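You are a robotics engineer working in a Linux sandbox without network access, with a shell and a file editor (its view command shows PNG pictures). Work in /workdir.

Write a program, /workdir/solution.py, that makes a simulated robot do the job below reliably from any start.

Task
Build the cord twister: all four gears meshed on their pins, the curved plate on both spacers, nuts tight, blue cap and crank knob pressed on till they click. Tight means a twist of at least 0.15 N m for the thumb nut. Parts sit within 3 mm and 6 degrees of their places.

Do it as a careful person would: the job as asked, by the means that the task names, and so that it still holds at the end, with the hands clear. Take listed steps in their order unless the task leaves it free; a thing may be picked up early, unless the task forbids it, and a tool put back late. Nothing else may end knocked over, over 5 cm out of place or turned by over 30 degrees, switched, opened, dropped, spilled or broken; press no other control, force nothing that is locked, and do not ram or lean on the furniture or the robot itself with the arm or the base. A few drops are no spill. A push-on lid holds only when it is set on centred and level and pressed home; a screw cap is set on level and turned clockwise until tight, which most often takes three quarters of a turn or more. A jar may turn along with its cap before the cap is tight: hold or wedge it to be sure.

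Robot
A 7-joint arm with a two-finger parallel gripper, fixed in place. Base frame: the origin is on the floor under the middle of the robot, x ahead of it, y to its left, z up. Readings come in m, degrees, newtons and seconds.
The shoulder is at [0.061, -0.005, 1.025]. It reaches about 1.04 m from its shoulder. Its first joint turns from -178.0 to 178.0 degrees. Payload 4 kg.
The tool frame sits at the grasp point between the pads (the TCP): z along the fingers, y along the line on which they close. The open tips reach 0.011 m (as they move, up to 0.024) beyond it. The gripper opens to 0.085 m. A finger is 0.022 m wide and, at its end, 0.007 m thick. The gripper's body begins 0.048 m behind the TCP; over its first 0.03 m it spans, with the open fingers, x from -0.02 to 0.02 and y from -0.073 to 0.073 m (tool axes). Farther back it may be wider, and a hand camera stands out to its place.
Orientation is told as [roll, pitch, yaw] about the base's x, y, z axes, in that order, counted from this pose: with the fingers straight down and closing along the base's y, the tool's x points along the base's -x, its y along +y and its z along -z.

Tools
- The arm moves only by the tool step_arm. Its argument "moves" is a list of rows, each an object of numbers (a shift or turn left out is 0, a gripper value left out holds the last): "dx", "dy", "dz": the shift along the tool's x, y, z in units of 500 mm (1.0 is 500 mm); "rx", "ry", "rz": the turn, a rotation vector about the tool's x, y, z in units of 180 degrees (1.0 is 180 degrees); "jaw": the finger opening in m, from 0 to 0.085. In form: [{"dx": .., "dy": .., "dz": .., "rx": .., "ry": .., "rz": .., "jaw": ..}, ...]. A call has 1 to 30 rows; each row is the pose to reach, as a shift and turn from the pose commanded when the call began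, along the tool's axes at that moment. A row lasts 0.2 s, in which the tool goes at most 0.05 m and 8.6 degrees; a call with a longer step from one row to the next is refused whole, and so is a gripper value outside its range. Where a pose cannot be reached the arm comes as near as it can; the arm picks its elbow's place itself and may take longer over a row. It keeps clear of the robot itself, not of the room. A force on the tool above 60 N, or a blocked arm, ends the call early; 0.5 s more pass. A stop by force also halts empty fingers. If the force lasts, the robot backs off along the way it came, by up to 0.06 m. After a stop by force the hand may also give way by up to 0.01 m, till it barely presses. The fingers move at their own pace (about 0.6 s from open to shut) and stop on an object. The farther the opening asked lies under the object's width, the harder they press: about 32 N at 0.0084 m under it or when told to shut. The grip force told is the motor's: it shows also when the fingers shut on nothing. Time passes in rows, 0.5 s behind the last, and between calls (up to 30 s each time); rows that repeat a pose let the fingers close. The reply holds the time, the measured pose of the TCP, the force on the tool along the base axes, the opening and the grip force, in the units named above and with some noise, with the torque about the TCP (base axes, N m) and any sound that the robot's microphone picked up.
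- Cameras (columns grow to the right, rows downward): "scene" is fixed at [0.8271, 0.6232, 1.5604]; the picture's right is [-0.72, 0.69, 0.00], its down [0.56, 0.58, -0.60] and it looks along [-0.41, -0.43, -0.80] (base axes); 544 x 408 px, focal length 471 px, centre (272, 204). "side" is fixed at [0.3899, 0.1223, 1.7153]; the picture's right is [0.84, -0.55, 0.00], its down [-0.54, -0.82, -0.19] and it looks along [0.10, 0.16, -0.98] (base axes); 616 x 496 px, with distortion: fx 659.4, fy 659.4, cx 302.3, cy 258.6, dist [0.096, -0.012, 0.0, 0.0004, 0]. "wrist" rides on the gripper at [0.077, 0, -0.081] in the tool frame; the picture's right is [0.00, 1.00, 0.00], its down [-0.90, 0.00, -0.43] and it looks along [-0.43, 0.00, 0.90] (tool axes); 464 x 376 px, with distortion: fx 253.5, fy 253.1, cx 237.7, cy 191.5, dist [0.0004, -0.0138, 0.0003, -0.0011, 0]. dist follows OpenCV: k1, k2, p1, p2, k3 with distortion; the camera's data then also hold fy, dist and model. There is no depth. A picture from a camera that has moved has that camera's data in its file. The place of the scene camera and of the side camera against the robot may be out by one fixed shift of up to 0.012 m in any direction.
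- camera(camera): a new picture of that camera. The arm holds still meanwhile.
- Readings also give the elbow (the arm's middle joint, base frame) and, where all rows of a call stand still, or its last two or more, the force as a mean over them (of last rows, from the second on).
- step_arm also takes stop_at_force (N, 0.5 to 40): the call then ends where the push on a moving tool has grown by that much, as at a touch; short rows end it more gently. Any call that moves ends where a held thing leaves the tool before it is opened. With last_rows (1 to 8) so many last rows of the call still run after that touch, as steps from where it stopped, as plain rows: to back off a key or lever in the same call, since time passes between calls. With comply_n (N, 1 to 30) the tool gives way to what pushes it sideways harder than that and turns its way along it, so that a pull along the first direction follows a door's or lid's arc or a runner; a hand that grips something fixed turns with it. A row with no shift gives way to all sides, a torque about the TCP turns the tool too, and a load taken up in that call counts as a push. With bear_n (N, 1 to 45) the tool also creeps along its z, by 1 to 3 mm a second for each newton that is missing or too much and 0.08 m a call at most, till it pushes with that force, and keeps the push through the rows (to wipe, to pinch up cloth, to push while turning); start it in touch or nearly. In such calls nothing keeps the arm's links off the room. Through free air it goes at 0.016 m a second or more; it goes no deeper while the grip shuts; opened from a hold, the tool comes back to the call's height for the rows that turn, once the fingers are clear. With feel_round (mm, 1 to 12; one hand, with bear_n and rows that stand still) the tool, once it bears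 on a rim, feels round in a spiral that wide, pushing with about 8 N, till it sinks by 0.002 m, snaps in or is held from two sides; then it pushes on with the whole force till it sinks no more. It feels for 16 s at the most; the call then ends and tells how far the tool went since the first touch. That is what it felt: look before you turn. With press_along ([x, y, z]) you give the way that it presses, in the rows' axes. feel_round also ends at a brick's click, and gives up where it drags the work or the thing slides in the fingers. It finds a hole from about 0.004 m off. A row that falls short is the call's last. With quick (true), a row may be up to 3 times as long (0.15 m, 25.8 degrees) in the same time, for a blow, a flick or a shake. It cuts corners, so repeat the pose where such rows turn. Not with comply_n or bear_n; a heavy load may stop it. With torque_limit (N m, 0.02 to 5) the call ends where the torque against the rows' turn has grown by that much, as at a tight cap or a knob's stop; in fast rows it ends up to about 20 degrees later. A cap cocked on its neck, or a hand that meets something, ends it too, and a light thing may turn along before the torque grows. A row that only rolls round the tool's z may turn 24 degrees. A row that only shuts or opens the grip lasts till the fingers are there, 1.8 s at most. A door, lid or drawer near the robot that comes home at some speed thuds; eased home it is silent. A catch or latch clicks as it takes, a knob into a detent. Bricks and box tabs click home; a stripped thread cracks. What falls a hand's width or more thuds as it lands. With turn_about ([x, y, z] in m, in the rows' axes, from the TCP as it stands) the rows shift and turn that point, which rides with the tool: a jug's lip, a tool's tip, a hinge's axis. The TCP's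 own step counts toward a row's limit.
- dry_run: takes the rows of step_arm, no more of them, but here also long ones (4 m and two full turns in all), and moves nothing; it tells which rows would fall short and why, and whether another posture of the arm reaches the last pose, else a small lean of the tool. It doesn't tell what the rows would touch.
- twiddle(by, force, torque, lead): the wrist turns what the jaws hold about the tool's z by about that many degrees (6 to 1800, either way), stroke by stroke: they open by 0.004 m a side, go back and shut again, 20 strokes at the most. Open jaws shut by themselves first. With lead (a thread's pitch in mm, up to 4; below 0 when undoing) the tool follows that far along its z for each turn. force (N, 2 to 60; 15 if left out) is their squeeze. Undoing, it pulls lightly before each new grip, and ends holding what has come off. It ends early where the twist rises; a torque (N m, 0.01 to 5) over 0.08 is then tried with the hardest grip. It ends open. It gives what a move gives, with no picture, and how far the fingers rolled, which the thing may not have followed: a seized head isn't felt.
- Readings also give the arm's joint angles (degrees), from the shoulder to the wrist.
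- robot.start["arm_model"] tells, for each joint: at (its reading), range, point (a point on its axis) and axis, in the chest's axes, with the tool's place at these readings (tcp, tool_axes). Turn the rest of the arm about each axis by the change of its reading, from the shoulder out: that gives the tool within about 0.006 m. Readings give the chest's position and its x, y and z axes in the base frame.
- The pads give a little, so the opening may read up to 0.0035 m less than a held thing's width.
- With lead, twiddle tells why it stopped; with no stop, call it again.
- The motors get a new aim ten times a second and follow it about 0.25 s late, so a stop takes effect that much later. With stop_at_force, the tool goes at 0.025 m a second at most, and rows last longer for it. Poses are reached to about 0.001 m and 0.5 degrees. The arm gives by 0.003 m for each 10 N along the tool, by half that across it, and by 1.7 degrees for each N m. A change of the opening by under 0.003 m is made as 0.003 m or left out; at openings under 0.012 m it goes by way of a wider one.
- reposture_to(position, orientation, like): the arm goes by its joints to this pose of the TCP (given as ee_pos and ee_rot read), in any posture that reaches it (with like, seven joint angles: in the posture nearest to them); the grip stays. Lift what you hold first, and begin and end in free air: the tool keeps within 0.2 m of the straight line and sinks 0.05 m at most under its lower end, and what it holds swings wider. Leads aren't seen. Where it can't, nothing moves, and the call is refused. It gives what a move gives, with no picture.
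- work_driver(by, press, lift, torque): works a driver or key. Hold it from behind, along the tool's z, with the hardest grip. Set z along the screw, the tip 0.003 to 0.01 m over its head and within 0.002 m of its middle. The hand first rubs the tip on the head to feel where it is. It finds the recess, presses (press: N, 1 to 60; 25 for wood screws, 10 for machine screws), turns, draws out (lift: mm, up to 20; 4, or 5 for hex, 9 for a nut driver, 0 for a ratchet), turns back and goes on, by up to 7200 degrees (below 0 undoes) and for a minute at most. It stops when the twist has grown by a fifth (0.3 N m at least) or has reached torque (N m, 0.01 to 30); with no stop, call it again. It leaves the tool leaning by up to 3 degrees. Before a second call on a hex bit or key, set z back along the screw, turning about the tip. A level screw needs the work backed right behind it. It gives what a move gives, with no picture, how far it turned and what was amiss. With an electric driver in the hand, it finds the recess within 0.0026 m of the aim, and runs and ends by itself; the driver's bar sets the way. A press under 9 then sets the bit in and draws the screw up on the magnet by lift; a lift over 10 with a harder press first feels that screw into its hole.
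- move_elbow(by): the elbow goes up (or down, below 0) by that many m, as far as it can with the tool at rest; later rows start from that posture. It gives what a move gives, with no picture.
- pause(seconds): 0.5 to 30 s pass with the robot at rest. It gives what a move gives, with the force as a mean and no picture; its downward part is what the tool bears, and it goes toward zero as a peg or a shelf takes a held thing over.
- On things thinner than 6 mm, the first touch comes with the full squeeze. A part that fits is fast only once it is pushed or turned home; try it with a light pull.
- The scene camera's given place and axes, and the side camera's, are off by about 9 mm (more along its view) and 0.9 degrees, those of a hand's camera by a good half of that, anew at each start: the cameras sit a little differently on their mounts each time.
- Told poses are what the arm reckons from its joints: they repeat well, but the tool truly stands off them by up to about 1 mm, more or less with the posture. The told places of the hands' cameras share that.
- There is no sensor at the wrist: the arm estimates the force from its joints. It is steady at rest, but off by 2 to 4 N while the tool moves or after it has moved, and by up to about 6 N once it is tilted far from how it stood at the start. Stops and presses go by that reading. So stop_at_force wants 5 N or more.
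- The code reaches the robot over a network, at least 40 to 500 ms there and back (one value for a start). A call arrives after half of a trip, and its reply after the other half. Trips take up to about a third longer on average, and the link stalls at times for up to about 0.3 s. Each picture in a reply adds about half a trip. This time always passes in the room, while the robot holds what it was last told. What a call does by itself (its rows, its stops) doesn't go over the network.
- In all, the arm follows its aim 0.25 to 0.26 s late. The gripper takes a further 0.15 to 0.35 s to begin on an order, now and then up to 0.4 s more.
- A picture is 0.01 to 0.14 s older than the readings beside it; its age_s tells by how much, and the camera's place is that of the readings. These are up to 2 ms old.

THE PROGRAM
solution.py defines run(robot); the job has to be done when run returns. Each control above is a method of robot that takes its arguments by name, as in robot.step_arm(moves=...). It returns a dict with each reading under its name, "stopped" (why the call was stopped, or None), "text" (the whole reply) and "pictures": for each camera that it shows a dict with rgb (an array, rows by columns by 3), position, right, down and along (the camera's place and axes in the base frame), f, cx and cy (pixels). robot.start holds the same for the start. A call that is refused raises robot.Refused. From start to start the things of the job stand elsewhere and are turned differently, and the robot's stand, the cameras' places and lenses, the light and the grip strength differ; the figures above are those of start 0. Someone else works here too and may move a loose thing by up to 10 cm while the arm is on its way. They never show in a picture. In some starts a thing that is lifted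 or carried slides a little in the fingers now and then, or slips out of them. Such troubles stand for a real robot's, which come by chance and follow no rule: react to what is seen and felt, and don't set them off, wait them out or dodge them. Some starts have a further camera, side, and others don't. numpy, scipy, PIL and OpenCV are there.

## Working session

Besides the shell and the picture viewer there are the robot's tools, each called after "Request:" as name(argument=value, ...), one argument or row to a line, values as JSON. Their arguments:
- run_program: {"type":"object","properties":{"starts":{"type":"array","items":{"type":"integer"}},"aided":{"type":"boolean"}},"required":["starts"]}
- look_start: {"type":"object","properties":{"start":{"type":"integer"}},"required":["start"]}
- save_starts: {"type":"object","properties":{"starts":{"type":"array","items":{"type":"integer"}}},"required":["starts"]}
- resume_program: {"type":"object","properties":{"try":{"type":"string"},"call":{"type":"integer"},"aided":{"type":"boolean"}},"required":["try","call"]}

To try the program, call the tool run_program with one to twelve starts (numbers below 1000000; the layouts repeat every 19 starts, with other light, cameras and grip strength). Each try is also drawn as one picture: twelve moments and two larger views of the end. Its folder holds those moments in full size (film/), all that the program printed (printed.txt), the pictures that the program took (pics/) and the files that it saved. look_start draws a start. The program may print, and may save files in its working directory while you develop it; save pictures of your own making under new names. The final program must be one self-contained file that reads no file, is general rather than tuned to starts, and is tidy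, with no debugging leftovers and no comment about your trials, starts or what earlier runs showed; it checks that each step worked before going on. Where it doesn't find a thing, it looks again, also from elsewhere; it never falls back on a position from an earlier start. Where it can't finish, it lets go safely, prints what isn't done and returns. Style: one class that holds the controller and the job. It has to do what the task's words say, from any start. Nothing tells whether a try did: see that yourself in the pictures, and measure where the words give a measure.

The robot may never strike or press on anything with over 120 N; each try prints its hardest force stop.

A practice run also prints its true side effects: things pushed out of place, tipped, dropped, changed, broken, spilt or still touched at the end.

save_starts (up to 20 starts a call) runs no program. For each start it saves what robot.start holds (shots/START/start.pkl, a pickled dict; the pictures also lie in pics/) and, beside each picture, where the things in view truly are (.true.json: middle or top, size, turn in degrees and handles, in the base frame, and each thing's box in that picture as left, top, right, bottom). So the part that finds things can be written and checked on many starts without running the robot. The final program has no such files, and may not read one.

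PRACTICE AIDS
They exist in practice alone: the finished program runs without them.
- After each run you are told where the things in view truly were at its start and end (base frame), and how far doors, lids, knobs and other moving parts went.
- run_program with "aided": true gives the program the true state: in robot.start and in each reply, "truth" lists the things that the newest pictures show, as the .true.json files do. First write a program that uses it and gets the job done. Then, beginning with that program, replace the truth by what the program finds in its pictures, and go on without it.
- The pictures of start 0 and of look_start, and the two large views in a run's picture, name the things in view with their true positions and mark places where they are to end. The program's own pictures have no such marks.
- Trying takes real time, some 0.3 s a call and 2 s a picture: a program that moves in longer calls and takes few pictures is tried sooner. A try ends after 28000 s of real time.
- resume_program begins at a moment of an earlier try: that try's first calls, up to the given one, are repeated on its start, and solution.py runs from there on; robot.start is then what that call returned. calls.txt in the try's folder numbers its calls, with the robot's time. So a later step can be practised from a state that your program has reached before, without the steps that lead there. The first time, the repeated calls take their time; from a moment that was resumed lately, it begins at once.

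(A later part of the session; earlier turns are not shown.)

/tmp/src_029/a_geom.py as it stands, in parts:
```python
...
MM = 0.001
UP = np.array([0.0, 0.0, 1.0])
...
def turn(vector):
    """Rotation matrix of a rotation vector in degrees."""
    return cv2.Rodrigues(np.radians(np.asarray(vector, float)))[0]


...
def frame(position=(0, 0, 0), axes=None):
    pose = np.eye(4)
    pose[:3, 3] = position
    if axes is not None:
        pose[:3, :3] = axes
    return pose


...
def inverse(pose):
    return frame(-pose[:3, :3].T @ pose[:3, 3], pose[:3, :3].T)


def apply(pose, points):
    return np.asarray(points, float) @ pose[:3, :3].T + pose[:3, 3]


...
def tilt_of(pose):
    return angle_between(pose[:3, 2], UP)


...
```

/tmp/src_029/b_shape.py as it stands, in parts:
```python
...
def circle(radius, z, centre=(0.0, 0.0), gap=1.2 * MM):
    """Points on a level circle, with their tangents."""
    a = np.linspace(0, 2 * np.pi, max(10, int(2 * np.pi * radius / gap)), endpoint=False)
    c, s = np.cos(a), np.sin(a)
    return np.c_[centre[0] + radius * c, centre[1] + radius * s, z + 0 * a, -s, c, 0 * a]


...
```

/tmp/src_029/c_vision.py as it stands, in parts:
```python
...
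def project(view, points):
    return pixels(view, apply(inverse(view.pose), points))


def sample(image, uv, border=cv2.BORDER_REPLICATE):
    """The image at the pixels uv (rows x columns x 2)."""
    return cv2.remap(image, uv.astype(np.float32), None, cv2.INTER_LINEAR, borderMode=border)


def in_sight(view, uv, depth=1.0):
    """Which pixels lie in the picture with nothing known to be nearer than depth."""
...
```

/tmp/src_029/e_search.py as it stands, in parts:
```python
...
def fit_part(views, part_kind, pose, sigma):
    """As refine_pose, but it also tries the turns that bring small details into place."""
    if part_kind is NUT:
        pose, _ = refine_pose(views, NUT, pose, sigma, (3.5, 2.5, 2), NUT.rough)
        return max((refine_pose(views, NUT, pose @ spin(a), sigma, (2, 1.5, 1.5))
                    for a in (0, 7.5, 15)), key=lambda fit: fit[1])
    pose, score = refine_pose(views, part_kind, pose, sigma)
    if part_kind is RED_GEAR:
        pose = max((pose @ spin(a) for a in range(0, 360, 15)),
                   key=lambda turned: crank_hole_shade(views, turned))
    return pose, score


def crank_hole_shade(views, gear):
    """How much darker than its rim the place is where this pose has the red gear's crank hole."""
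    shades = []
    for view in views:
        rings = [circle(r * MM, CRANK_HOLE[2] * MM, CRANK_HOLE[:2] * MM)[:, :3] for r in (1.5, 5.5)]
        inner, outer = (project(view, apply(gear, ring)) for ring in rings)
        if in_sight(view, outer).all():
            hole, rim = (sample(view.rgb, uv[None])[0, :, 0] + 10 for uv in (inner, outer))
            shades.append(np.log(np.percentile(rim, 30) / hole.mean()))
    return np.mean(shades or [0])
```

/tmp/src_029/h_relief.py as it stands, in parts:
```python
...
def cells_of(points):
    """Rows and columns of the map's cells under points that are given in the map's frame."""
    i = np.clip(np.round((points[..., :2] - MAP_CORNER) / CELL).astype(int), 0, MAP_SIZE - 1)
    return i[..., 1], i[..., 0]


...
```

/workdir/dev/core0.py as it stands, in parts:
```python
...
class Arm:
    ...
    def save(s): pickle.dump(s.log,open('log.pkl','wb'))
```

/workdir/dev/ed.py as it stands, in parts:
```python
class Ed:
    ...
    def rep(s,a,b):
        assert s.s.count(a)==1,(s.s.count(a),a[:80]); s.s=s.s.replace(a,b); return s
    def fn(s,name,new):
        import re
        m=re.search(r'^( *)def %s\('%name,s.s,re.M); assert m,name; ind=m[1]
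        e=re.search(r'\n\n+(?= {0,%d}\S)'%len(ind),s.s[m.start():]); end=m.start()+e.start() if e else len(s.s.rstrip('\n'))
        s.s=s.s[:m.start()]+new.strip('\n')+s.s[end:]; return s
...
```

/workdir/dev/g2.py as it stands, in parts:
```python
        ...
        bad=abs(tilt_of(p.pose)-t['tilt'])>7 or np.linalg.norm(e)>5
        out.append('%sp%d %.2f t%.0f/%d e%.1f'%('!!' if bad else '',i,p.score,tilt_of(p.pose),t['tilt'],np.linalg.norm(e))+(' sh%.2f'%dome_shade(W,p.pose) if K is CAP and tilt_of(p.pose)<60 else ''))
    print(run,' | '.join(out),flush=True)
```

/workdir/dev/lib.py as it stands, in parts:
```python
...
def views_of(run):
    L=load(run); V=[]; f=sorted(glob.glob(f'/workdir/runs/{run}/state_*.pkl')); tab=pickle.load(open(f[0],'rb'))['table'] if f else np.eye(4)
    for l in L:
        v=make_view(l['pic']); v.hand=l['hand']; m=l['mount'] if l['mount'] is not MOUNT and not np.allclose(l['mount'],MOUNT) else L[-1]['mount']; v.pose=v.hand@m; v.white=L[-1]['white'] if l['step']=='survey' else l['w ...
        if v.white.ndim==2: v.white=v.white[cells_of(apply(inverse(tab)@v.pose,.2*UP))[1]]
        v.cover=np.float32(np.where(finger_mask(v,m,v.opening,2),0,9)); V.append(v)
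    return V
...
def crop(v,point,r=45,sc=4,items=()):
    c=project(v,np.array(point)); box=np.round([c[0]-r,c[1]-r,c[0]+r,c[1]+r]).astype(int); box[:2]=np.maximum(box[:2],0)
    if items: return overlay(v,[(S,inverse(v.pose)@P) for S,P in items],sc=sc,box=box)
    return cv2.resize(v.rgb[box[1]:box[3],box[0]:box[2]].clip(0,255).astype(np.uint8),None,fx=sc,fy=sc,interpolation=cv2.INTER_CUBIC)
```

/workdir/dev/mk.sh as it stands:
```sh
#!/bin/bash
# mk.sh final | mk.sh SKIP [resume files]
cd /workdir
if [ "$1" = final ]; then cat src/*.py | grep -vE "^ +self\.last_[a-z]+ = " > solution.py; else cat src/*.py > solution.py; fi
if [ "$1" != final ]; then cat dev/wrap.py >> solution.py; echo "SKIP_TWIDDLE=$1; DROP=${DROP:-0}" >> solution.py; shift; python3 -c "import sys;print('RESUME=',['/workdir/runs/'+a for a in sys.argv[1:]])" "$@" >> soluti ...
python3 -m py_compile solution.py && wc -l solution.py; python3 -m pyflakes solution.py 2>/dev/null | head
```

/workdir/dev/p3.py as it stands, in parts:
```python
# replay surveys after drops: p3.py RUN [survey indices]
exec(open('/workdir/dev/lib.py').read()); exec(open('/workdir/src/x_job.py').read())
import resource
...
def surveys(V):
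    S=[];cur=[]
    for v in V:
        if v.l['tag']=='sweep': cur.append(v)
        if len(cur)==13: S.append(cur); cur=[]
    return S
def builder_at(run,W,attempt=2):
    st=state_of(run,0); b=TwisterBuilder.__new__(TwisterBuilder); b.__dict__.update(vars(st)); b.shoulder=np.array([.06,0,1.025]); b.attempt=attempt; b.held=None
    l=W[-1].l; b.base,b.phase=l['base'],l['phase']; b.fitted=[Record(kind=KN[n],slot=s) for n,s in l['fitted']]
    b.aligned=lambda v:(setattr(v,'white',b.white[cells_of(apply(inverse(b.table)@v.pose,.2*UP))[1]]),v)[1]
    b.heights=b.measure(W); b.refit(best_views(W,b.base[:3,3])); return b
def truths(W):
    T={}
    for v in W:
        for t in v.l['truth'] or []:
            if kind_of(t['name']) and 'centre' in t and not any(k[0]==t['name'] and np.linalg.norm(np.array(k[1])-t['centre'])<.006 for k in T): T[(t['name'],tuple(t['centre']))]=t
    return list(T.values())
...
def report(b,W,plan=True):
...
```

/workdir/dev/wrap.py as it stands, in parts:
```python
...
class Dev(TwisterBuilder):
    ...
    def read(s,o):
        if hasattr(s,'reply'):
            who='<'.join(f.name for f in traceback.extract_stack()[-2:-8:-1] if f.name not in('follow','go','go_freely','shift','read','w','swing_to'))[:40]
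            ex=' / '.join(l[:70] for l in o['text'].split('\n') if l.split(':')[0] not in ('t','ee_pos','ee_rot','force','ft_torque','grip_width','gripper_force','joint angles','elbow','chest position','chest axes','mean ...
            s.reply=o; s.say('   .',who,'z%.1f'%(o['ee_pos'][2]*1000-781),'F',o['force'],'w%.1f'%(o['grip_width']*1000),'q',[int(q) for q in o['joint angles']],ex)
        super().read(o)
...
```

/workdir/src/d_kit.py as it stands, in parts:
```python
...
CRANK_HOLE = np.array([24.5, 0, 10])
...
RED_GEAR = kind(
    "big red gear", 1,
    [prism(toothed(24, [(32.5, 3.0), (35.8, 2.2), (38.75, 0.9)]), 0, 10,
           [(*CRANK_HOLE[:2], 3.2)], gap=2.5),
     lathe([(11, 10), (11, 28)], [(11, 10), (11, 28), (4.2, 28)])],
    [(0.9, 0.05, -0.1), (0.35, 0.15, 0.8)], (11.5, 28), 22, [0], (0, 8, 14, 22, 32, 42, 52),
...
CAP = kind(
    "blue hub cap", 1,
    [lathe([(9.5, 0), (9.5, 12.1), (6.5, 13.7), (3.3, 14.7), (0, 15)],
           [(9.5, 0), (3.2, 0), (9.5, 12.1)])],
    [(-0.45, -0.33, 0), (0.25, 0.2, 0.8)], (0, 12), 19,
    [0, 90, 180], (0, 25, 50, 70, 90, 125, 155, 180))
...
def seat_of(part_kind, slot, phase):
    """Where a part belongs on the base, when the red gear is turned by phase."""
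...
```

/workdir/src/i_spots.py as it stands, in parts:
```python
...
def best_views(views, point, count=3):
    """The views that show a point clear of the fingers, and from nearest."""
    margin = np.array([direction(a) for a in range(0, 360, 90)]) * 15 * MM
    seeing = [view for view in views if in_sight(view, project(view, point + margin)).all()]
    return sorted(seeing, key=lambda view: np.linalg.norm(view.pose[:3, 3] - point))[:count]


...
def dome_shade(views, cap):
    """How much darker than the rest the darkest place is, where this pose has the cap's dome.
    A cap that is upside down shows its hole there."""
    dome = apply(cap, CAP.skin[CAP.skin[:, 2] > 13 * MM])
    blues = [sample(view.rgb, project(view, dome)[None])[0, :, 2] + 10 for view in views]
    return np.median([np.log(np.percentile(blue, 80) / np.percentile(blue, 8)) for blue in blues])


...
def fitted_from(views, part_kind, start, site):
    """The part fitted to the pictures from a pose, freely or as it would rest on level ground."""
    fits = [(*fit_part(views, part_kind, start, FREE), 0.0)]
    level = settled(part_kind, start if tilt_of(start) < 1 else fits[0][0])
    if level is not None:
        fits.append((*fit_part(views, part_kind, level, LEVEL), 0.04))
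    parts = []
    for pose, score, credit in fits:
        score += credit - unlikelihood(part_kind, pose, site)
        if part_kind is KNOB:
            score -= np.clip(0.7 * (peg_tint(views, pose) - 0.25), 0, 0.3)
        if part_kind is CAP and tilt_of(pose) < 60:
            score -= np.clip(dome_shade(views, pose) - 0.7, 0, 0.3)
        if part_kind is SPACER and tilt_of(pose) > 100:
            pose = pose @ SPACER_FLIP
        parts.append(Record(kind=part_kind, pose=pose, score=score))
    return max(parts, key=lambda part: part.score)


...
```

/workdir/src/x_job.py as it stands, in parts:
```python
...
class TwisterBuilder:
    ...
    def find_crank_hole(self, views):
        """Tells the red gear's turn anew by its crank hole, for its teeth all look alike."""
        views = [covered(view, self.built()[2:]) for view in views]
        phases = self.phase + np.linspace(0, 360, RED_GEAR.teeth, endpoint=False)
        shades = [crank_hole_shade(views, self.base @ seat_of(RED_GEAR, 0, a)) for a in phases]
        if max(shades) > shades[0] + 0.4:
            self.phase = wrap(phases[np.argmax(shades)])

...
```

```bash
cd /workdir; export OMP_NUM_THREADS=1; cat > /tmp/e5.py <<'EOF'
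exec(open('/workdir/dev/ed.py').read())
with Ed('src/i_spots.py') as e:
    e.fn('dome_shade','''def top_shade(views, cap):
    """How much darker than the rest the darkest place is, on the cap's upper end in this pose:
    its dome is plain, and its other end has the hole."""
    height = 13.5 * MM * (tilt_of(cap) < 90)
    end = apply(cap, np.vstack([circle(r * MM, height)[:, :3] for r in (1.5, 4.5, 6.5)]))
    blues = [sample(view.rgb, project(view, end)[None])[0, :, 2] + 10 for view in views]
    return np.median([np.log(np.percentile(blue, 80) / np.percentile(blue, 8)) for blue in blues])
''')
    e.rep('''        if part_kind is CAP and tilt_of(pose) < 60:
            score -= np.clip(dome_shade(views, pose) - 0.7, 0, 0.3)
''','''        if part_kind is CAP and abs(pose[2, 2]) > 0.5:
            score -= np.clip((top_shade(views, pose) - 0.8) * np.sign(pose[2, 2]), 0, 0.3)
''')
EOF
python3 /tmp/e5.py; grep -n "def circle" -A8 src/b_shape.py; grep -n "def top_shade" -B4 -A12 src/i_spots.py; sed -i "s/dome_shade(W,p.pose) if K is CAP and tilt_of(p.pose)<60/top_shade(W,p.pose) if K is CAP/" dev/g2.py;  python3 dev/g2.py cap 029_start344 026_start320 025_start320 025_start339 026_start339 026_start337; cat > /tmp/t.py <<'EOF'
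exec(open('/workdir/dev/p3.py').read().split("if __name__")[0])
run='029_start344'; V=views_of(run); S=surveys(V)
for i in (0,5,6,7):
    W=S[i]; t=[t for t in truths(W) if 'cap' in t['name']][0]; c=np.array(t['centre']); B=best_views(W,c)
    print(i,t['tilt'],top_shade(B,frame(c-.0075*UP)),top_shade(B,frame(c+.0075*UP,turn([180,0,0]))))
EOF
python3 /tmp/t.py
```

```text
4:def circle(radius, z, centre=(0.0, 0.0), gap=1.2 * MM):
5-    """Points on a level circle, with their tangents."""
6-    a = np.linspace(0, 2 * np.pi, max(10, int(2 * np.pi * radius / gap)), endpoint=False)
7-    c, s = np.cos(a), np.sin(a)
8-    return np.c_[centre[0] + radius * c, centre[1] + radius * s, z + 0 * a, -s, c, 0 * a]
9-
10-
11-def segment(a, b, gap=1.2 * MM):
12-    """Points on a straight line, with their tangents."""
103-    seen = [tints(sample(view.rgb, project(view, peg)[None])[0], view.white) for view in views]
104-    return np.median(np.abs(np.vstack(seen)[:, :2]).sum(1))
105-
106-
107:def top_shade(views, cap):
108-    """How much darker than the rest the darkest place is, on the cap's upper end in this pose:
109-    its dome is plain, and its other end has the hole."""
110-    height = 13.5 * MM * (tilt_of(cap) < 90)
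111-    end = apply(cap, np.vstack([circle(r * MM, height)[:, :3] for r in (1.5, 4.5, 6.5)]))
112-    blues = [sample(view.rgb, project(view, end)[None])[0, :, 2] + 10 for view in views]
113-    return np.median([np.log(np.percentile(blue, 80) / np.percentile(blue, 8)) for blue in blues])
114-
115-
116-def leaning_plates(spot, yaw, site):
117-    """Poses of the plate, round a spot of the map, that lie on the plane of the heights there."""
118-    across = (PLATE.skin[::20] @ turn([0, 0, yaw]).T * [1, 1, 0]) @ site.table[:3, :3]
119-    heights = site.heights[cells_of(spot + across)]
029_start344 p183 0.86 t0/0 e0.4 sh0.49 | !!p200 0.11 t30/153 e29.1 sh0.69 | p203 0.79 t153/153 e1.1 sh1.58 | p228 0.90 t180/180 e0.4 sh1.55 | p255 0.90 t180/180 e1.0 sh1.65 | p280 0.89 t180/180 e0.4 sh1.58 | p305 0.90 t180/180 e0.9 sh1.66 | p332 0.91 t180/180 e0.5 sh1.70 | p357 0.87 t180/180 e0.4 sh1.66 | p382 0.66 t180/180 e1.0 sh1.67
026_start320 !!p127 0.79 t175/0 e1.3 sh0.90 | !!p133 0.64 t180/0 e2.3 sh1.03
025_start320 p110 0.79 t0/0 e1.6 sh0.88 | !!p116 0.66 t180/0 e2.5 sh1.00
025_start339 !!p129 0.73 t9/0 e1.1 sh0.84 | !!p135 0.48 t180/0 e1.8 sh0.81
026_start339 p154 0.82 t6/0 e1.4 sh0.87 | p160 0.65 t0/0 e1.5 sh0.83
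026_start337 p110 0.84 t0/0 e1.8 sh0.81 | p116 0.52 t0/0 e1.7 sh0.68
0 0 0.46764028 0.4609174
5 153 0.8763138 0.79618675
6 180 1.2307956 1.3125063
7 180 0.83090067 0.90952784
```

```bash
cd /workdir; export OMP_NUM_THREADS=1; cat > /tmp/e6.py <<'EOF'
exec(open('/workdir/dev/ed.py').read())
import re
s=open('src/i_spots.py').read()
a=s.index('def top_shade'); b=s.index('def leaning_plates'); s=s[:a]+'''def cap_doubt(views, cap):
    """What to take off a pose that has the cap's dome where its hole is seen, or the reverse."""
    upright = np.sign(cap[2, 2])
    shade = hole_shade(views, cap, [0, 0, 13.5 if upright > 0 else 0])
    return np.clip((shade - 0.4) * upright, 0, 0.3) if abs(cap[2, 2]) > 0.5 else 0.0


'''+s[b:]
s=s.replace('''        if part_kind is CAP and abs(pose[2, 2]) > 0.5:
            score -= np.clip((top_shade(views, pose) - 0.8) * np.sign(pose[2, 2]), 0, 0.3)
''','''        if part_kind is CAP:
            score -= cap_doubt(views, pose)
''')
open('src/i_spots.py','w').write(s)
s=open('src/e_search.py').read()
a=s.index('def crank_hole_shade'); s=s[:a]+'''def hole_shade(views, pose, at):
    """How much darker than its rim a place on a part is, where there may be a hole."""
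    rings = [apply(pose, circle(r, at[2], at[:2], 1.2)[:, :3] * MM) for r in (1.5, 5.5)]
    shades = []
    for view in views:
        inner, outer = (project(view, ring) for ring in rings)
        if in_sight(view, outer).all():
            hole, rim = (sample(view.rgb, uv[None])[0].max(1) + 10 for uv in (inner, outer))
            shades.append(np.log(np.percentile(rim, 30) / hole.mean()))
    return np.mean(shades or [0])
'''
s=s.replace("crank_hole_shade(views, turned)","hole_shade(views, turned, CRANK_HOLE)")
open('src/e_search.py','w').write(s)
with Ed('src/x_job.py') as e:
    e.rep("shades = [crank_hole_shade(views, self.base @ seat_of(RED_GEAR, 0, a)) for a in phases]","shades = [hole_shade(views, self.base @ seat_of(RED_GEAR, 0, phase), CRANK_HOLE)\n                  for phase in phases]")
EOF
python3 /tmp/e6.py; grep -n "crank_hole_shade" src/*.py;  sed -i "s/top_shade(W,p.pose) if K is CAP/hole_shade(W,p.pose,[0,0,13.5*(tilt_of(p.pose)<90)]) if K is CAP/" dev/g2.py; sed -i 's/top_shade(B,frame(c-.0075\*UP)),top_shade(B,frame(c+.0075\*UP,turn(\[180,0,0\])))/hole_shade(B,frame(c),[0,0,6]),hole_shade(B,frame(c),[0,0,7.5])/' /tmp/t.py; python3 /tmp/t.py & python3 dev/g2.py cap 029_start344 026_start320 025_start320 025_start339 026_start339 026_start337 029_start34{1,3,5,6,7,9} 029_start35{0,1} 028_start33{2,3,6}; wait;  python3 dev/g2.py red 026_start320 025_start339 029_start34{1,3,5}
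```

```text
0 0 -0.17732614 -0.1807961
5 153 0.18911612 0.12060485
6 180 1.3311734 1.3532006
7 180 0.8776924 0.996819
029_start344 p183 0.86 t0/0 e0.4 sh-0.22 | !!p200 0.11 t30/153 e29.1 sh-0.04 | p203 0.79 t153/153 e1.1 sh1.54 | p228 0.90 t180/180 e0.4 sh1.68 | p255 0.90 t180/180 e1.0 sh1.71 | p280 0.89 t180/180 e0.4 sh1.72 | p305 0.90 t180/180 e0.9 sh1.68 | p332 0.91 t180/180 e0.5 sh1.71 | p357 0.87 t180/180 e0.4 sh1.67 | p382 0.66 t180/180 e1.0 sh1.62
026_start320 p127 0.88 t4/0 e1.7 sh-0.35 | p133 0.71 t0/0 e0.6 sh-0.41
025_start320 p110 0.88 t0/0 e1.6 sh-0.36 | p116 0.71 t0/0 e1.1 sh-0.39
025_start339 p129 0.79 t0/0 e1.1 sh-0.32 | p135 0.51 t0/0 e0.9 sh-0.32
026_start339 p154 0.89 t0/0 e1.5 sh-0.35 | p160 0.68 t0/0 e1.5 sh-0.31
026_start337 p110 0.85 t0/0 e1.8 sh-0.28 | p116 0.52 t0/0 e1.7 sh-0.27
029_start341 p186 0.93 t0/0 e1.2 sh-0.19 | p192 0.73 t0/0 e0.7 sh-0.27
029_start343 p209 0.75 t0/0 e0.9 sh-0.27 | p229 0.72 t0/0 e0.7 sh-0.32 | p249 0.70 t0/0 e1.0 sh-0.31 | p255 0.60 t0/0 e0.7 sh-0.29
029_start345 p187 0.84 t0/0 e2.9 sh-0.30 | p207 0.65 t82/85 e2.5 sh-0.42 | p212 0.69 t90/85 e3.0 sh-0.34 | p218 0.61 t0/0 e3.2 sh-0.28
029_start346 p136 0.68 t0/0 e2.9 sh-0.26 | p156 0.50 t0/0 e3.0 sh-0.28 | p162 0.51 t0/0 e1.7 sh-0.25
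029_start347 p311 0.92 t90/90 e1.2 sh-0.04 | p317 0.81 t0/0 e0.6 sh-0.27
029_start349 p253 0.92 t0/0 e1.5 sh-0.25 | p259 0.75 t0/1 e0.8 sh-0.28
029_start350 p191 0.77 t0/0 e0.8 sh-0.23 | p197 0.70 t0/0 e0.5 sh-0.25
029_start351 p231 0.91 t0/0 e0.6 sh-0.33 | p237 0.71 t0/0 e0.4 sh-0.33
028_start332 p179 0.91 t0/0 e0.9 sh-0.24 | p185 0.78 t0/0 e0.4 sh-0.28
028_start333 p253 0.76 t0/0 e0.5 sh-0.29 | p259 0.65 t0/0 e0.4 sh-0.29
028_start336 
026_start320 p21 0.84 t0/0 e1.0 | p38 0.85 t0/0 e0.5 | p44 0.59 t0/0 e1.0
025_start339 p21 0.70 t0/0 e1.3 | p27 0.51 t0/0 e1.0
029_start341 p21 0.84 t0/0 e0.4 | p38 0.75 t23/23 e1.1 | p55 0.77 t22/22 e1.3 | p61 0.63 t0/0 e0.8
029_start343 p21 0.72 t0/0 e0.8 | p38 0.69 t21/21 e0.8 | p44 0.50 t0/0 e0.7
029_start345 p21 0.77 t10/10 e2.3 | p27 0.57 t0/0 e3.6
```

```bash
cd /workdir; export OMP_NUM_THREADS=1; tail -n 10 runs/029_start340/printed.txt | cut -c1-90; tail -n 10 runs/029_start350/printed.txt | cut -c1-90; cat > dev/p7.py <<'EOF'
exec(open('/workdir/dev/p3.py').read().split("if __name__")[0])
from PIL import Image
rows=[]
for a in sys.argv[1:]:
    run,key,x,y=a.split(':'); V=views_of(run)[-70:]; c0=np.array([float(x),float(y),.76])
    B=sorted([v for v in V if in_sight(v,project(v,c0[None])).all()],key=lambda v:np.linalg.norm(v.pose[:3,3]-c0))
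    B=B[:8:2]; print(run,[(v.l['tag'],v.l['call']) for v in B],[t for t in B[0].l['truth'] if key in t['name']][-1:])
    rows.append(np.hstack([cv2.resize(crop(v,c0,70,2),(340,340)) for v in B]+[np.zeros((340,340,3),np.uint8)]*(4-len(B))))
Image.fromarray(np.vstack(rows)).save('/workdir/v/a.png')
EOF
python3 dev/p7.py 029_start340:hook:.783:.133 029_start350:knob:.593:.616; grep "STOCK\|LOCATE\|PLAN\|DRAG" runs/029_start350/log.txt | tail -n 14 | cut -c1-170;  grep "STOCK\|LOCATE\|PLAN\|DRAG" runs/029_start340/log.txt | tail -n 8 | cut -c1-300
```

```text
white hook gear: test drop of the white hook gear
white hook gear: no white hook gear was found that can be taken
white hook gear: no white hook gear was found that can be taken
white hook gear: no white hook gear was found that can be taken
white hook gear: no white hook gear was found that can be taken
white hook gear: no white hook gear was found that can be taken
white hook gear: no white hook gear was found that can be taken
white hook gear: no white hook gear was found that can be taken
white hook gear: no white hook gear was found that can be taken
Not done, as the white hook gear couldn't be fitted. Still to be fitted: white hook gear, 
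crank knob: test drop of the crank knob
crank knob: no crank knob was found that can be taken
crank knob: no crank knob was found that can be taken
crank knob: no crank knob was found that can be taken
crank knob: no crank knob was found that can be taken
crank knob: no crank knob was found that can be taken
crank knob: no crank knob was found that can be taken
crank knob: no crank knob was found that can be taken
crank knob: no crank knob was found that can be taken
Not done, as the crank knob couldn't be fitted. Still to be fitted: crank knob.
029_start340 [('close_views', 723), ('close_views', 640), ('close_views', 705), ('close_views', 581)] [{'name': 'white hook gear', 'centre': [0.783, 0.133, 0.76], 'size': [0.035, 0.034, 0.046], 'yaw': -7.0, 'tilt': 114, 'foot_top_z': [0.729, 0.791]}]
029_start350 [('close_views', 1081), ('close_views', 1079), ('close_views', 929), ('sweep', 1008)] [{'name': 'crank knob', 'centre': [0.593, 0.616, 0.759], 'size': [0.017, 0.017, 0.06], 'yaw': -176.0, 'tilt': 90, 'foot_top_z': [0.749, 0.768]}]
c847 t1266 LOCATE p272 crank knob 0.83 merit 2.00 err [ 0.8 -0.  -0.1] tilt 90/90
c874 t1292 STOCK knob:33/22@385,565
c887 t1317 LOCATE p291 crank knob 0.19 merit 0.56 err [-231.   -31.3    5.5] tilt 90/90
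c914 t1341 STOCK knob:38/63@588,644 knob:36/19@758,393
c929 t1376 LOCATE p310 crank knob 0.78 merit 1.02 err [ 0.7 -0.3  0.4] tilt 90/90
c961 t1404 STOCK knob:29/32@709,420 knob:33/25@383,564 knob:34/24@330,617
c977 t1438 LOCATE p331 crank knob 0.32 merit 0.61 err [ 149.  -169.4    0.8] tilt 90/90
c984 t1449 LOCATE p334 crank knob 0.21 merit 0.59 err [-231.1  -31.3    5.9] tilt 90/90
c990 t1458 LOCATE p337 crank knob 0.11 merit 0.58 err [-241.9   26.3   -5. ] tilt 96/90
c1018 t1486 STOCK knob:36/26@381,561 knob:35/24@329,617
c1033 t1522 LOCATE p356 crank knob 0.19 merit 0.63 err [-237.   -21.6    6.3] tilt 90/90
c1040 t1534 LOCATE p359 crank knob 0.08 merit 0.60 err [-243.    26.7   -5.4] tilt 90/90
c1067 t1560 STOCK knob:43/73@590,646 knob:52/12@460,366 knob:38/23@381,580 knob:39/19@520,473 knob:38/18@773,411
c1083 t1598 LOCATE p378 crank knob 0.79 merit 1.16 err [ 0.8 -0.1  0.5] tilt 90/90
c644 t1179 LOCATE p264 white hook gear 0.31 merit 0.77 err [  -5.3 -187.7   14.2] tilt 70/114 yaw 7.3
c651 t1195 LOCATE p267 white hook gear 0.19 merit 0.62 err [-65.5 -29.3 -31.4] tilt 89/0 yaw 11.3
c678 t1227 STOCK acer:75/96@494,338 acer:80/90@554,429  nut:80/84@490,264 late:67/91@612,-33  cap:75/81@683,380 knob:67/78@611,392  nut:52/75@695,-156 acer:57/40@532,97 acer:59/38@635,102 gear:57/31@620,371 acer:56/31@668,90 acer:54/29@570,84 acer:46/38@592,100 gear:45/29@479,322 knob:42/28@497,102 
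c693 t1273 LOCATE p286 white hook gear 0.22 merit 0.89 err [ 57.  236.9 -37.7] tilt 110/0 yaw 0.6
c699 t1287 LOCATE p289 white hook gear 0.11 merit 0.75 err [-39.6 188.9 -30.1] tilt 92/0 yaw 1.2
c707 t1303 LOCATE p292 white hook gear 0.27 merit 0.65 err [  -7.8 -155.     1.4] tilt 112/114 yaw -2.5
c715 t1317 LOCATE p295 white hook gear 0.18 merit 0.65 err [-60.6 107.7 -35. ] tilt 112/0 yaw -15.3
c723 t1337 LOCATE p298 white hook gear -0.01 merit 0.57 err [-31.5  78.5   8.3] tilt 92/114 yaw -10.6
```

View /workdir/v/a.png

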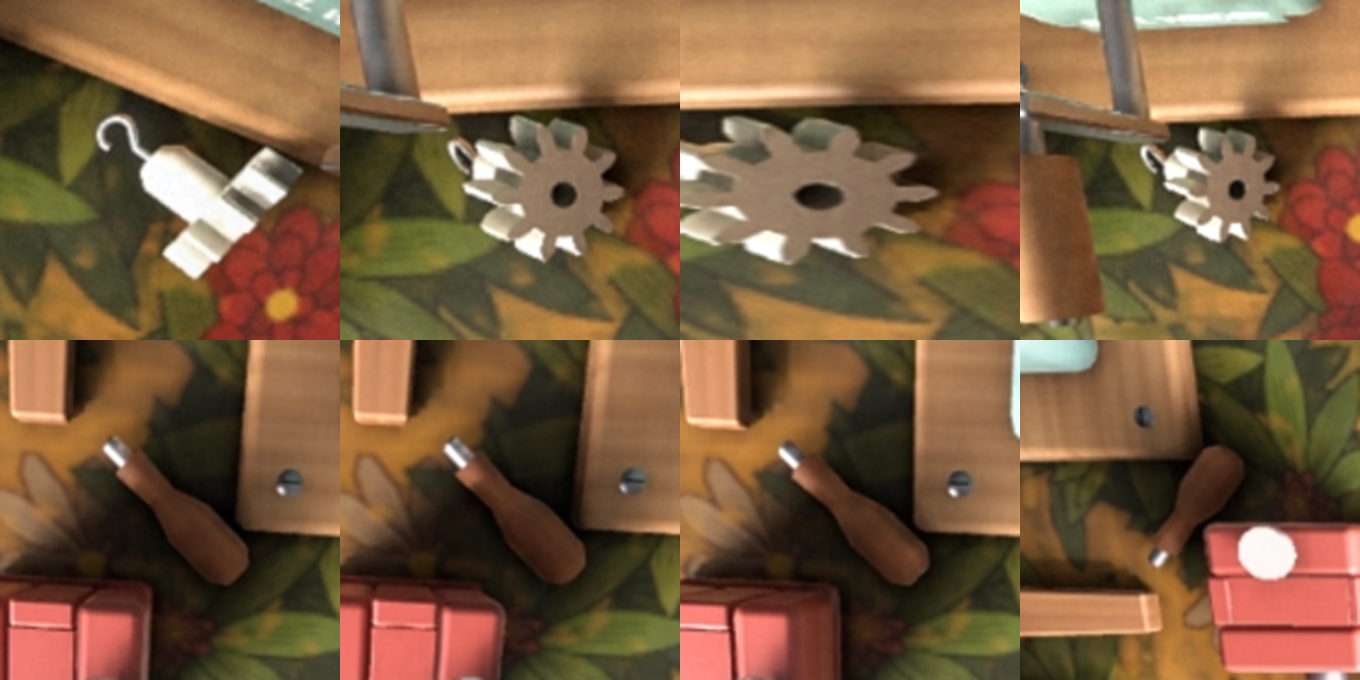

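```bash
cd /workdir; export OMP_NUM_THREADS=1; cat > /tmp/t.py <<'EOF'
exec(open('/workdir/dev/p3.py').read().split("if __name__")[0])
from PIL import Image
run='029_start340'; V=views_of(run); S=[];cur=[]
for v in V:
    if v.l['tag']=='sweep': cur.append(v)
    elif cur: S.append(cur); cur=[]
print([len(s) for s in S]); c=np.array([.783,.133,.76]); rows=[]
for i in (-3,-2,-1):
    W=S[i]; b=builder_at(run,W,5); print(report(b,W)); m=apply(inverse(b.table),c); print(m, apply(inverse(b.board),c))
    B=best_views(W,c); y,x=cells_of(m)
    H=cv2.applyColorMap(np.uint8(np.clip(np.nan_to_num(b.heights,nan=-1)/.06,0,1)*255),cv2.COLORMAP_JET)[...,::-1].copy(); H[np.isnan(b.heights)]=0
    rows.append(np.hstack([cv2.resize(crop(v,c,50,2),(300,300)) for v in B]+[np.zeros((300,300,3),np.uint8)]*(3-len(B))+[cv2.resize(H[y-30:y+30,x-30:x+30][::-1],(300,300),interpolation=0)]))
Image.fromarray(np.vstack(rows)).save('/workdir/v/a.png')
EOF
python3 /tmp/t.py
```

```text
[13, 13, 13, 13, 13, 15, 13, 13, 15, 13, 13]
44s | !!k gear@3,199 t114 rank3 d160 spot#2 m0.43 d147 s0.33 t71
[0.   0.2  0.01] [0.01 0.2  0.01]
44s | !!k gear@3,199 t114 rank2 d162 spot#3 m0.41 d150 s0.33 t62
[0.   0.2  0.01] [0.01 0.2  0.01]
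42s | !!k gear@3,199 t114 rank0 d301 spot#3 m0.39 d116 s0.30 t106
[0.   0.2  0.01] [0.01 0.2  0.01]
```

View /workdir/v/a.png

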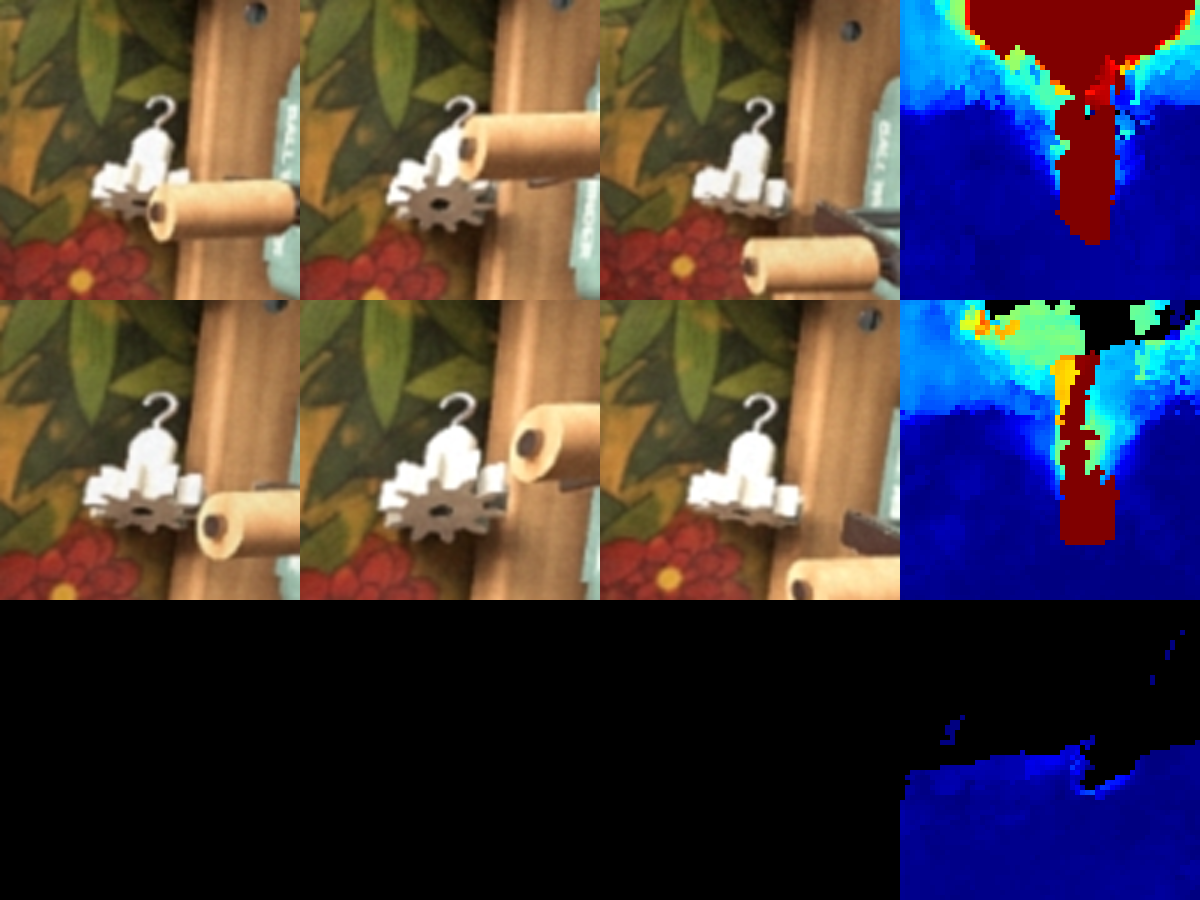

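```bash
cd /workdir; export OMP_NUM_THREADS=1; cp -r src /tmp/src_030; dev/mk.sh 0; python3 dev/fake.py 3 | tail -n 3;  rm -rf /tmp/f_start*/rgb; DROP=0.35 dev/mk.sh 1; df -h /workdir | tail -n 1; du -sh runs
```

```text
2521 solution.py
The cord twister is built.
real 15.641160249710083
2521 solution.py
/dev/vda        252G   20G   63G  24% /
17G	runs
```

Request:
run_program(
  starts=[352,353,354,355,357,358,359,360,361,362,363,364],
  aided=true,
)

```text
start 352: the program ran to its end; ended at 1169 s after 781 calls; force stops 0; side effects: tw spacer1 on the floor; picture: runs/030_start352/film.png
truly, at the start (base frame, m): twister base middle [0.563, 0.346, 0.788], turned -44.0 degrees; big red gear middle [0.379, 0.6, 0.764], turned 50.0 degrees; white hook gear middle [0.515, 0.523, 0.782], turned 53.0 degrees; white hook gear middle [0.696, 0.376, 0.778], turned -120.0 degrees; white hook gear middle [0.445, 0.283, 0.778], turned 119.0 degrees; black spacer middle [0.402, 0.388, 0.766], turned 40.0 degrees; black spacer middle [0.502, 0.275, 0.766], turned -164.0 degrees; curved keeper plate middle [0.724, 0.224, 0.77], turned -134.0 degrees; thumb nut middle [0.638, 0.258, 0.766], turned 140.0 degrees; thumb nut middle [0.772, 0.142, 0.757], turned -128.0 degrees; blue hub cap middle [0.405, 0.448, 0.766], turned 100.0 degrees; crank knob middle [0.537, 0.248, 0.767], turned -18.0 degrees; grey felt board middle [0.559, 0.341, 0.76], turned -44.0 degrees
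truly, at the end (base frame, m): twister base middle [0.563, 0.345, 0.788], turned -43.0 degrees; big red gear middle [0.554, 0.336, 0.796], turned -133.0 degrees; white hook gear middle [0.553, 0.388, 0.805], turned 144.0 degrees; white hook gear middle [0.606, 0.338, 0.805], turned 126.0 degrees; white hook gear middle [0.59, 0.374, 0.805], turned 65.0 degrees; black spacer middle [0.297, -0.042, 0.008], turned -122.0 degrees; black spacer middle [0.592, 0.297, 0.788], turned -47.0 degrees; curved keeper plate middle [0.724, 0.224, 0.77], turned -133.0 degrees; thumb nut middle [0.636, 0.252, 0.766], turned 171.0 degrees; thumb nut middle [0.772, 0.142, 0.757], turned -128.0 degrees; blue hub cap middle [0.405, 0.447, 0.766], turned 100.0 degrees; crank knob middle [0.536, 0.248, 0.768], turned -153.0 degrees; grey felt board middle [0.558, 0.34, 0.76], turned -43.0 degrees; winder crank middle [0.711, 0.457, 0.837], turned to 0.0 degrees (shut 0.0, open 360.0); counter key middle [0.614, 0.518, 0.807], slid to -0.0 (shut 0.0, open 0.005); number wheel middle [0.595, 0.531, 0.777], turned to -0.0 degrees (shut 0.0, open 360.0)
truly, parts that move: counter key slides from 0 (shut) to 5 (open) mm: -0 at the start, -0 to -0 on the way, -0 at the end; number wheel turns from 0 (shut) to 360 (open) degrees: -0 at the start, -0 to -0 on the way, -0 at the end; winder crank turns from 0 (shut) to 360 (open) degrees: 0 at the start, 0 to 0 on the way, 0 at the end; yellow weft row slides from 0 (shut) to 90 (open) mm: 60 at the start, 60 to 60 on the way, 60 at the end; winder spindle turns from 0 (shut) to 360 (open) degrees: 0 at the start, 0 to 0 on the way, 0 at the end; kitchen scale tare button slides from 0 (shut) to 2 (open) mm: -0 at the start, -0 to -0 on the way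, -0 at the end
white hook gear: test drop of the white hook gear
white hook gear: test drop of the white hook gear
black spacer: test drop of the black spacer
black spacer: the black spacer isn't where it was
black spacer: the black spacer isn't where it was
black spacer: the black spacer isn't where it was
black spacer: no black spacer was found that can be taken
black spacer: no black spacer was found that can be taken
black spacer: the fingers missed the black spacer
black spacer: the fingers missed the black spacer
black spacer: the fingers missed the black spacer
black spacer: no black spacer was found that can be taken
Not done, as the black spacer couldn't be fitted. Still to be fitted: black spacer, curved plate, thumb nut, thumb nut, blue hub cap, crank knob.

start 353: the program ran to its end; ended at 1505 s after 980 calls; force stops 0; side effects: tw nut1 on the floor; winder crank was changed; picture: runs/030_start353/film.png
truly, at the start (base frame, m): twister base middle [0.603, 0.34, 0.788], turned -134.0 degrees; big red gear middle [0.328, 0.464, 0.764], turned -61.0 degrees; white hook gear middle [0.725, 0.265, 0.782], turned -45.0 degrees; white hook gear middle [0.626, 0.166, 0.782], turned -112.0 degrees; white hook gear middle [0.694, 0.104, 0.782], turned 46.0 degrees; black spacer middle [0.517, 0.508, 0.766], turned -143.0 degrees; black spacer middle [0.493, 0.401, 0.766], turned 56.0 degrees; curved keeper plate middle [0.753, 0.188, 0.77], turned -135.0 degrees; thumb nut middle [0.516, 0.218, 0.758], turned 102.0 degrees; thumb nut middle [0.786, 0.081, 0.757], turned -79.0 degrees; blue hub cap middle [0.441, 0.347, 0.766], turned -127.0 degrees; crank knob middle [0.423, 0.445, 0.767], turned 35.0 degrees
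truly, at the end (base frame, m): twister base middle [0.602, 0.34, 0.788], turned -134.0 degrees; big red gear middle [0.593, 0.349, 0.796], turned 145.0 degrees; white hook gear middle [0.594, 0.297, 0.805], turned -93.0 degrees; white hook gear middle [0.645, 0.35, 0.805], turned -150.0 degrees; white hook gear middle [0.631, 0.312, 0.805], turned 60.0 degrees; black spacer middle [0.629, 0.389, 0.788], turned 141.0 degrees; black spacer middle [0.554, 0.312, 0.788], turned 20.0 degrees; curved keeper plate middle [0.612, 0.331, 0.797], turned -134.0 degrees; thumb nut middle [0.685, 0.548, 0.007], turned 165.0 degrees; thumb nut middle [0.554, 0.312, 0.814], turned -26.0 degrees; blue hub cap middle [0.441, 0.347, 0.766], turned -127.0 degrees; crank knob middle [0.423, 0.445, 0.768], turned 35.0 degrees; winder crank middle [0.739, 0.429, 0.835], turned to -22.0 degrees (shut 0.0, open 360.0); winder spindle middle [0.824, 0.499, 0.838], turned to -110.2 degrees (shut 0.0, open 360.0); grey felt board middle [0.59, 0.308, 0.76], turned -45.0 degrees; lap loom middle [1.004, 0.354, 0.767], turned -45.0 degrees
truly, parts that move: counter key slides from 0 (shut) to 5 (open) mm: -0 at the start, -0 to -0 on the way, -0 at the end; number wheel turns from 0 (shut) to 360 (open) degrees: -0 at the start, -0 to -0 on the way, -0 at the end; winder crank turns from 0 (shut) to 360 (open) degrees: 0 at the start, -22 to 0 on the way, -22 at the end; yellow weft row slides from 0 (shut) to 90 (open) mm: 60 at the start, 60 to 60 on the way, 60 at the end; winder spindle turns from 0 (shut) to 360 (open) degrees: 0 at the start, -110.2 to 0 on the way, -110.2 at the end; kitchen scale tare button slides from 0 (shut) to 2 (open) mm: -0 at the start, -0 to -0 on the way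, -0 at the end
white hook gear: test drop of the white hook gear
thumb nut: the thumb nut slipped out of the fingers
thumb nut: the thumb nut slipped out of the fingers
thumb nut: no thumb nut was found that can be taken
thumb nut: no thumb nut was found that can be taken
thumb nut: no thumb nut was found that can be taken
thumb nut: no thumb nut was found that can be taken
thumb nut: no thumb nut was found that can be taken
thumb nut: no thumb nut was found that can be taken
thumb nut: no thumb nut was found that can be taken
thumb nut: no thumb nut was found that can be taken
thumb nut: no thumb nut was found that can be taken
Not done, as the thumb nut couldn't be fitted. Still to be fitted: thumb nut, blue hub cap, crank knob.

start 354: the program ran to its end; ended at 868 s after 558 calls; force stops 0; side effects: none; picture: runs/030_start354/film.png
truly, at the start (base frame, m): twister base middle [0.529, 0.311, 0.788], turned -45.0 degrees; big red gear middle [0.446, 0.433, 0.773], turned 135.0 degrees; white hook gear middle [0.676, 0.301, 0.782], turned -122.0 degrees; white hook gear middle [0.395, 0.343, 0.782], turned -25.0 degrees; white hook gear middle [0.744, 0.105, 0.773], turned 51.0 degrees; black spacer middle [0.564, 0.095, 0.757], turned 117.0 degrees; black spacer middle [0.57, 0.193, 0.766], turned -169.0 degrees; curved keeper plate middle [0.687, 0.186, 0.77], turned -135.0 degrees; thumb nut middle [0.598, 0.062, 0.757], turned -140.0 degrees; thumb nut middle [0.477, 0.183, 0.757], turned 172.0 degrees; blue hub cap middle [0.288, 0.493, 0.757], turned -53.0 degrees; crank knob middle [0.342, 0.366, 0.767], turned 129.0 degrees; grey felt board middle [0.524, 0.306, 0.76], turned -45.0 degrees
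truly, at the end (base frame, m): twister base middle [0.53, 0.311, 0.788], turned -45.0 degrees; big red gear middle [0.522, 0.303, 0.796], turned -92.0 degrees; white hook gear middle [0.558, 0.34, 0.805], turned 109.0 degrees; white hook gear middle [0.521, 0.355, 0.805], turned -61.0 degrees; white hook gear middle [0.574, 0.303, 0.805], turned 63.0 degrees; black spacer middle [0.557, 0.263, 0.788], turned -150.0 degrees; black spacer middle [0.482, 0.339, 0.788], turned -111.0 degrees; curved keeper plate middle [0.54, 0.321, 0.797], turned -45.0 degrees; thumb nut middle [0.481, 0.339, 0.814], turned 156.0 degrees; thumb nut middle [0.558, 0.263, 0.814], turned 170.0 degrees; blue hub cap middle [0.522, 0.303, 0.818], turned -70.0 degrees; crank knob middle [0.521, 0.279, 0.813], turned -104.0 degrees; grey felt board middle [0.525, 0.306, 0.76], turned -45.0 degrees; winder crank middle [0.676, 0.422, 0.837], turned to 0.0 degrees (shut 0.0, open 360.0); counter key middle [0.578, 0.482, 0.807], slid to -0.0 (shut 0.0, open 0.005); number wheel middle [0.56, 0.495, 0.777], turned to -0.0 degrees (shut 0.0, open 360.0)
truly, parts that move: counter key slides from 0 (shut) to 5 (open) mm: -0 at the start, -0 to -0 on the way, -0 at the end; number wheel turns from 0 (shut) to 360 (open) degrees: -0 at the start, -0 to -0 on the way, -0 at the end; winder crank turns from 0 (shut) to 360 (open) degrees: 0 at the start, 0 to 0 on the way, 0 at the end; yellow weft row slides from 0 (shut) to 90 (open) mm: 60 at the start, 60 to 60 on the way, 60 at the end; winder spindle turns from 0 (shut) to 360 (open) degrees: 0 at the start, 0 to 0 on the way, 0 at the end; kitchen scale tare button slides from 0 (shut) to 2 (open) mm: -0 at the start, -0 to -0 on the way, -0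 at the end
white hook gear: test drop of the white hook gear
blue hub cap: test drop of the blue hub cap
The cord twister is built.

start 355: the program ran to its end; ended at 1386 s after 841 calls; force stops 0; side effects: none; picture: runs/030_start355/film.png
truly, at the start (base frame, m): twister base middle [0.544, 0.359, 0.788], turned -136.0 degrees; big red gear middle [0.5, 0.569, 0.77], turned 116.0 degrees; white hook gear middle [0.689, 0.301, 0.782], turned -45.0 degrees; white hook gear middle [0.646, 0.132, 0.782], turned 59.0 degrees; white hook gear middle [0.573, 0.209, 0.782], turned -124.0 degrees; black spacer middle [0.599, 0.288, 0.766], turned 35.0 degrees; black spacer middle [0.408, 0.322, 0.758], turned 138.0 degrees; curved keeper plate middle [0.718, 0.223, 0.77], turned -135.0 degrees; thumb nut middle [0.483, 0.25, 0.758], turned 14.0 degrees; thumb nut middle [0.783, 0.134, 0.757], turned -64.0 degrees; blue hub cap middle [0.36, 0.401, 0.766], turned 180.0 degrees; crank knob middle [0.336, 0.524, 0.759], turned -179.0 degrees; grey felt board middle [0.555, 0.343, 0.76], turned -45.0 degrees
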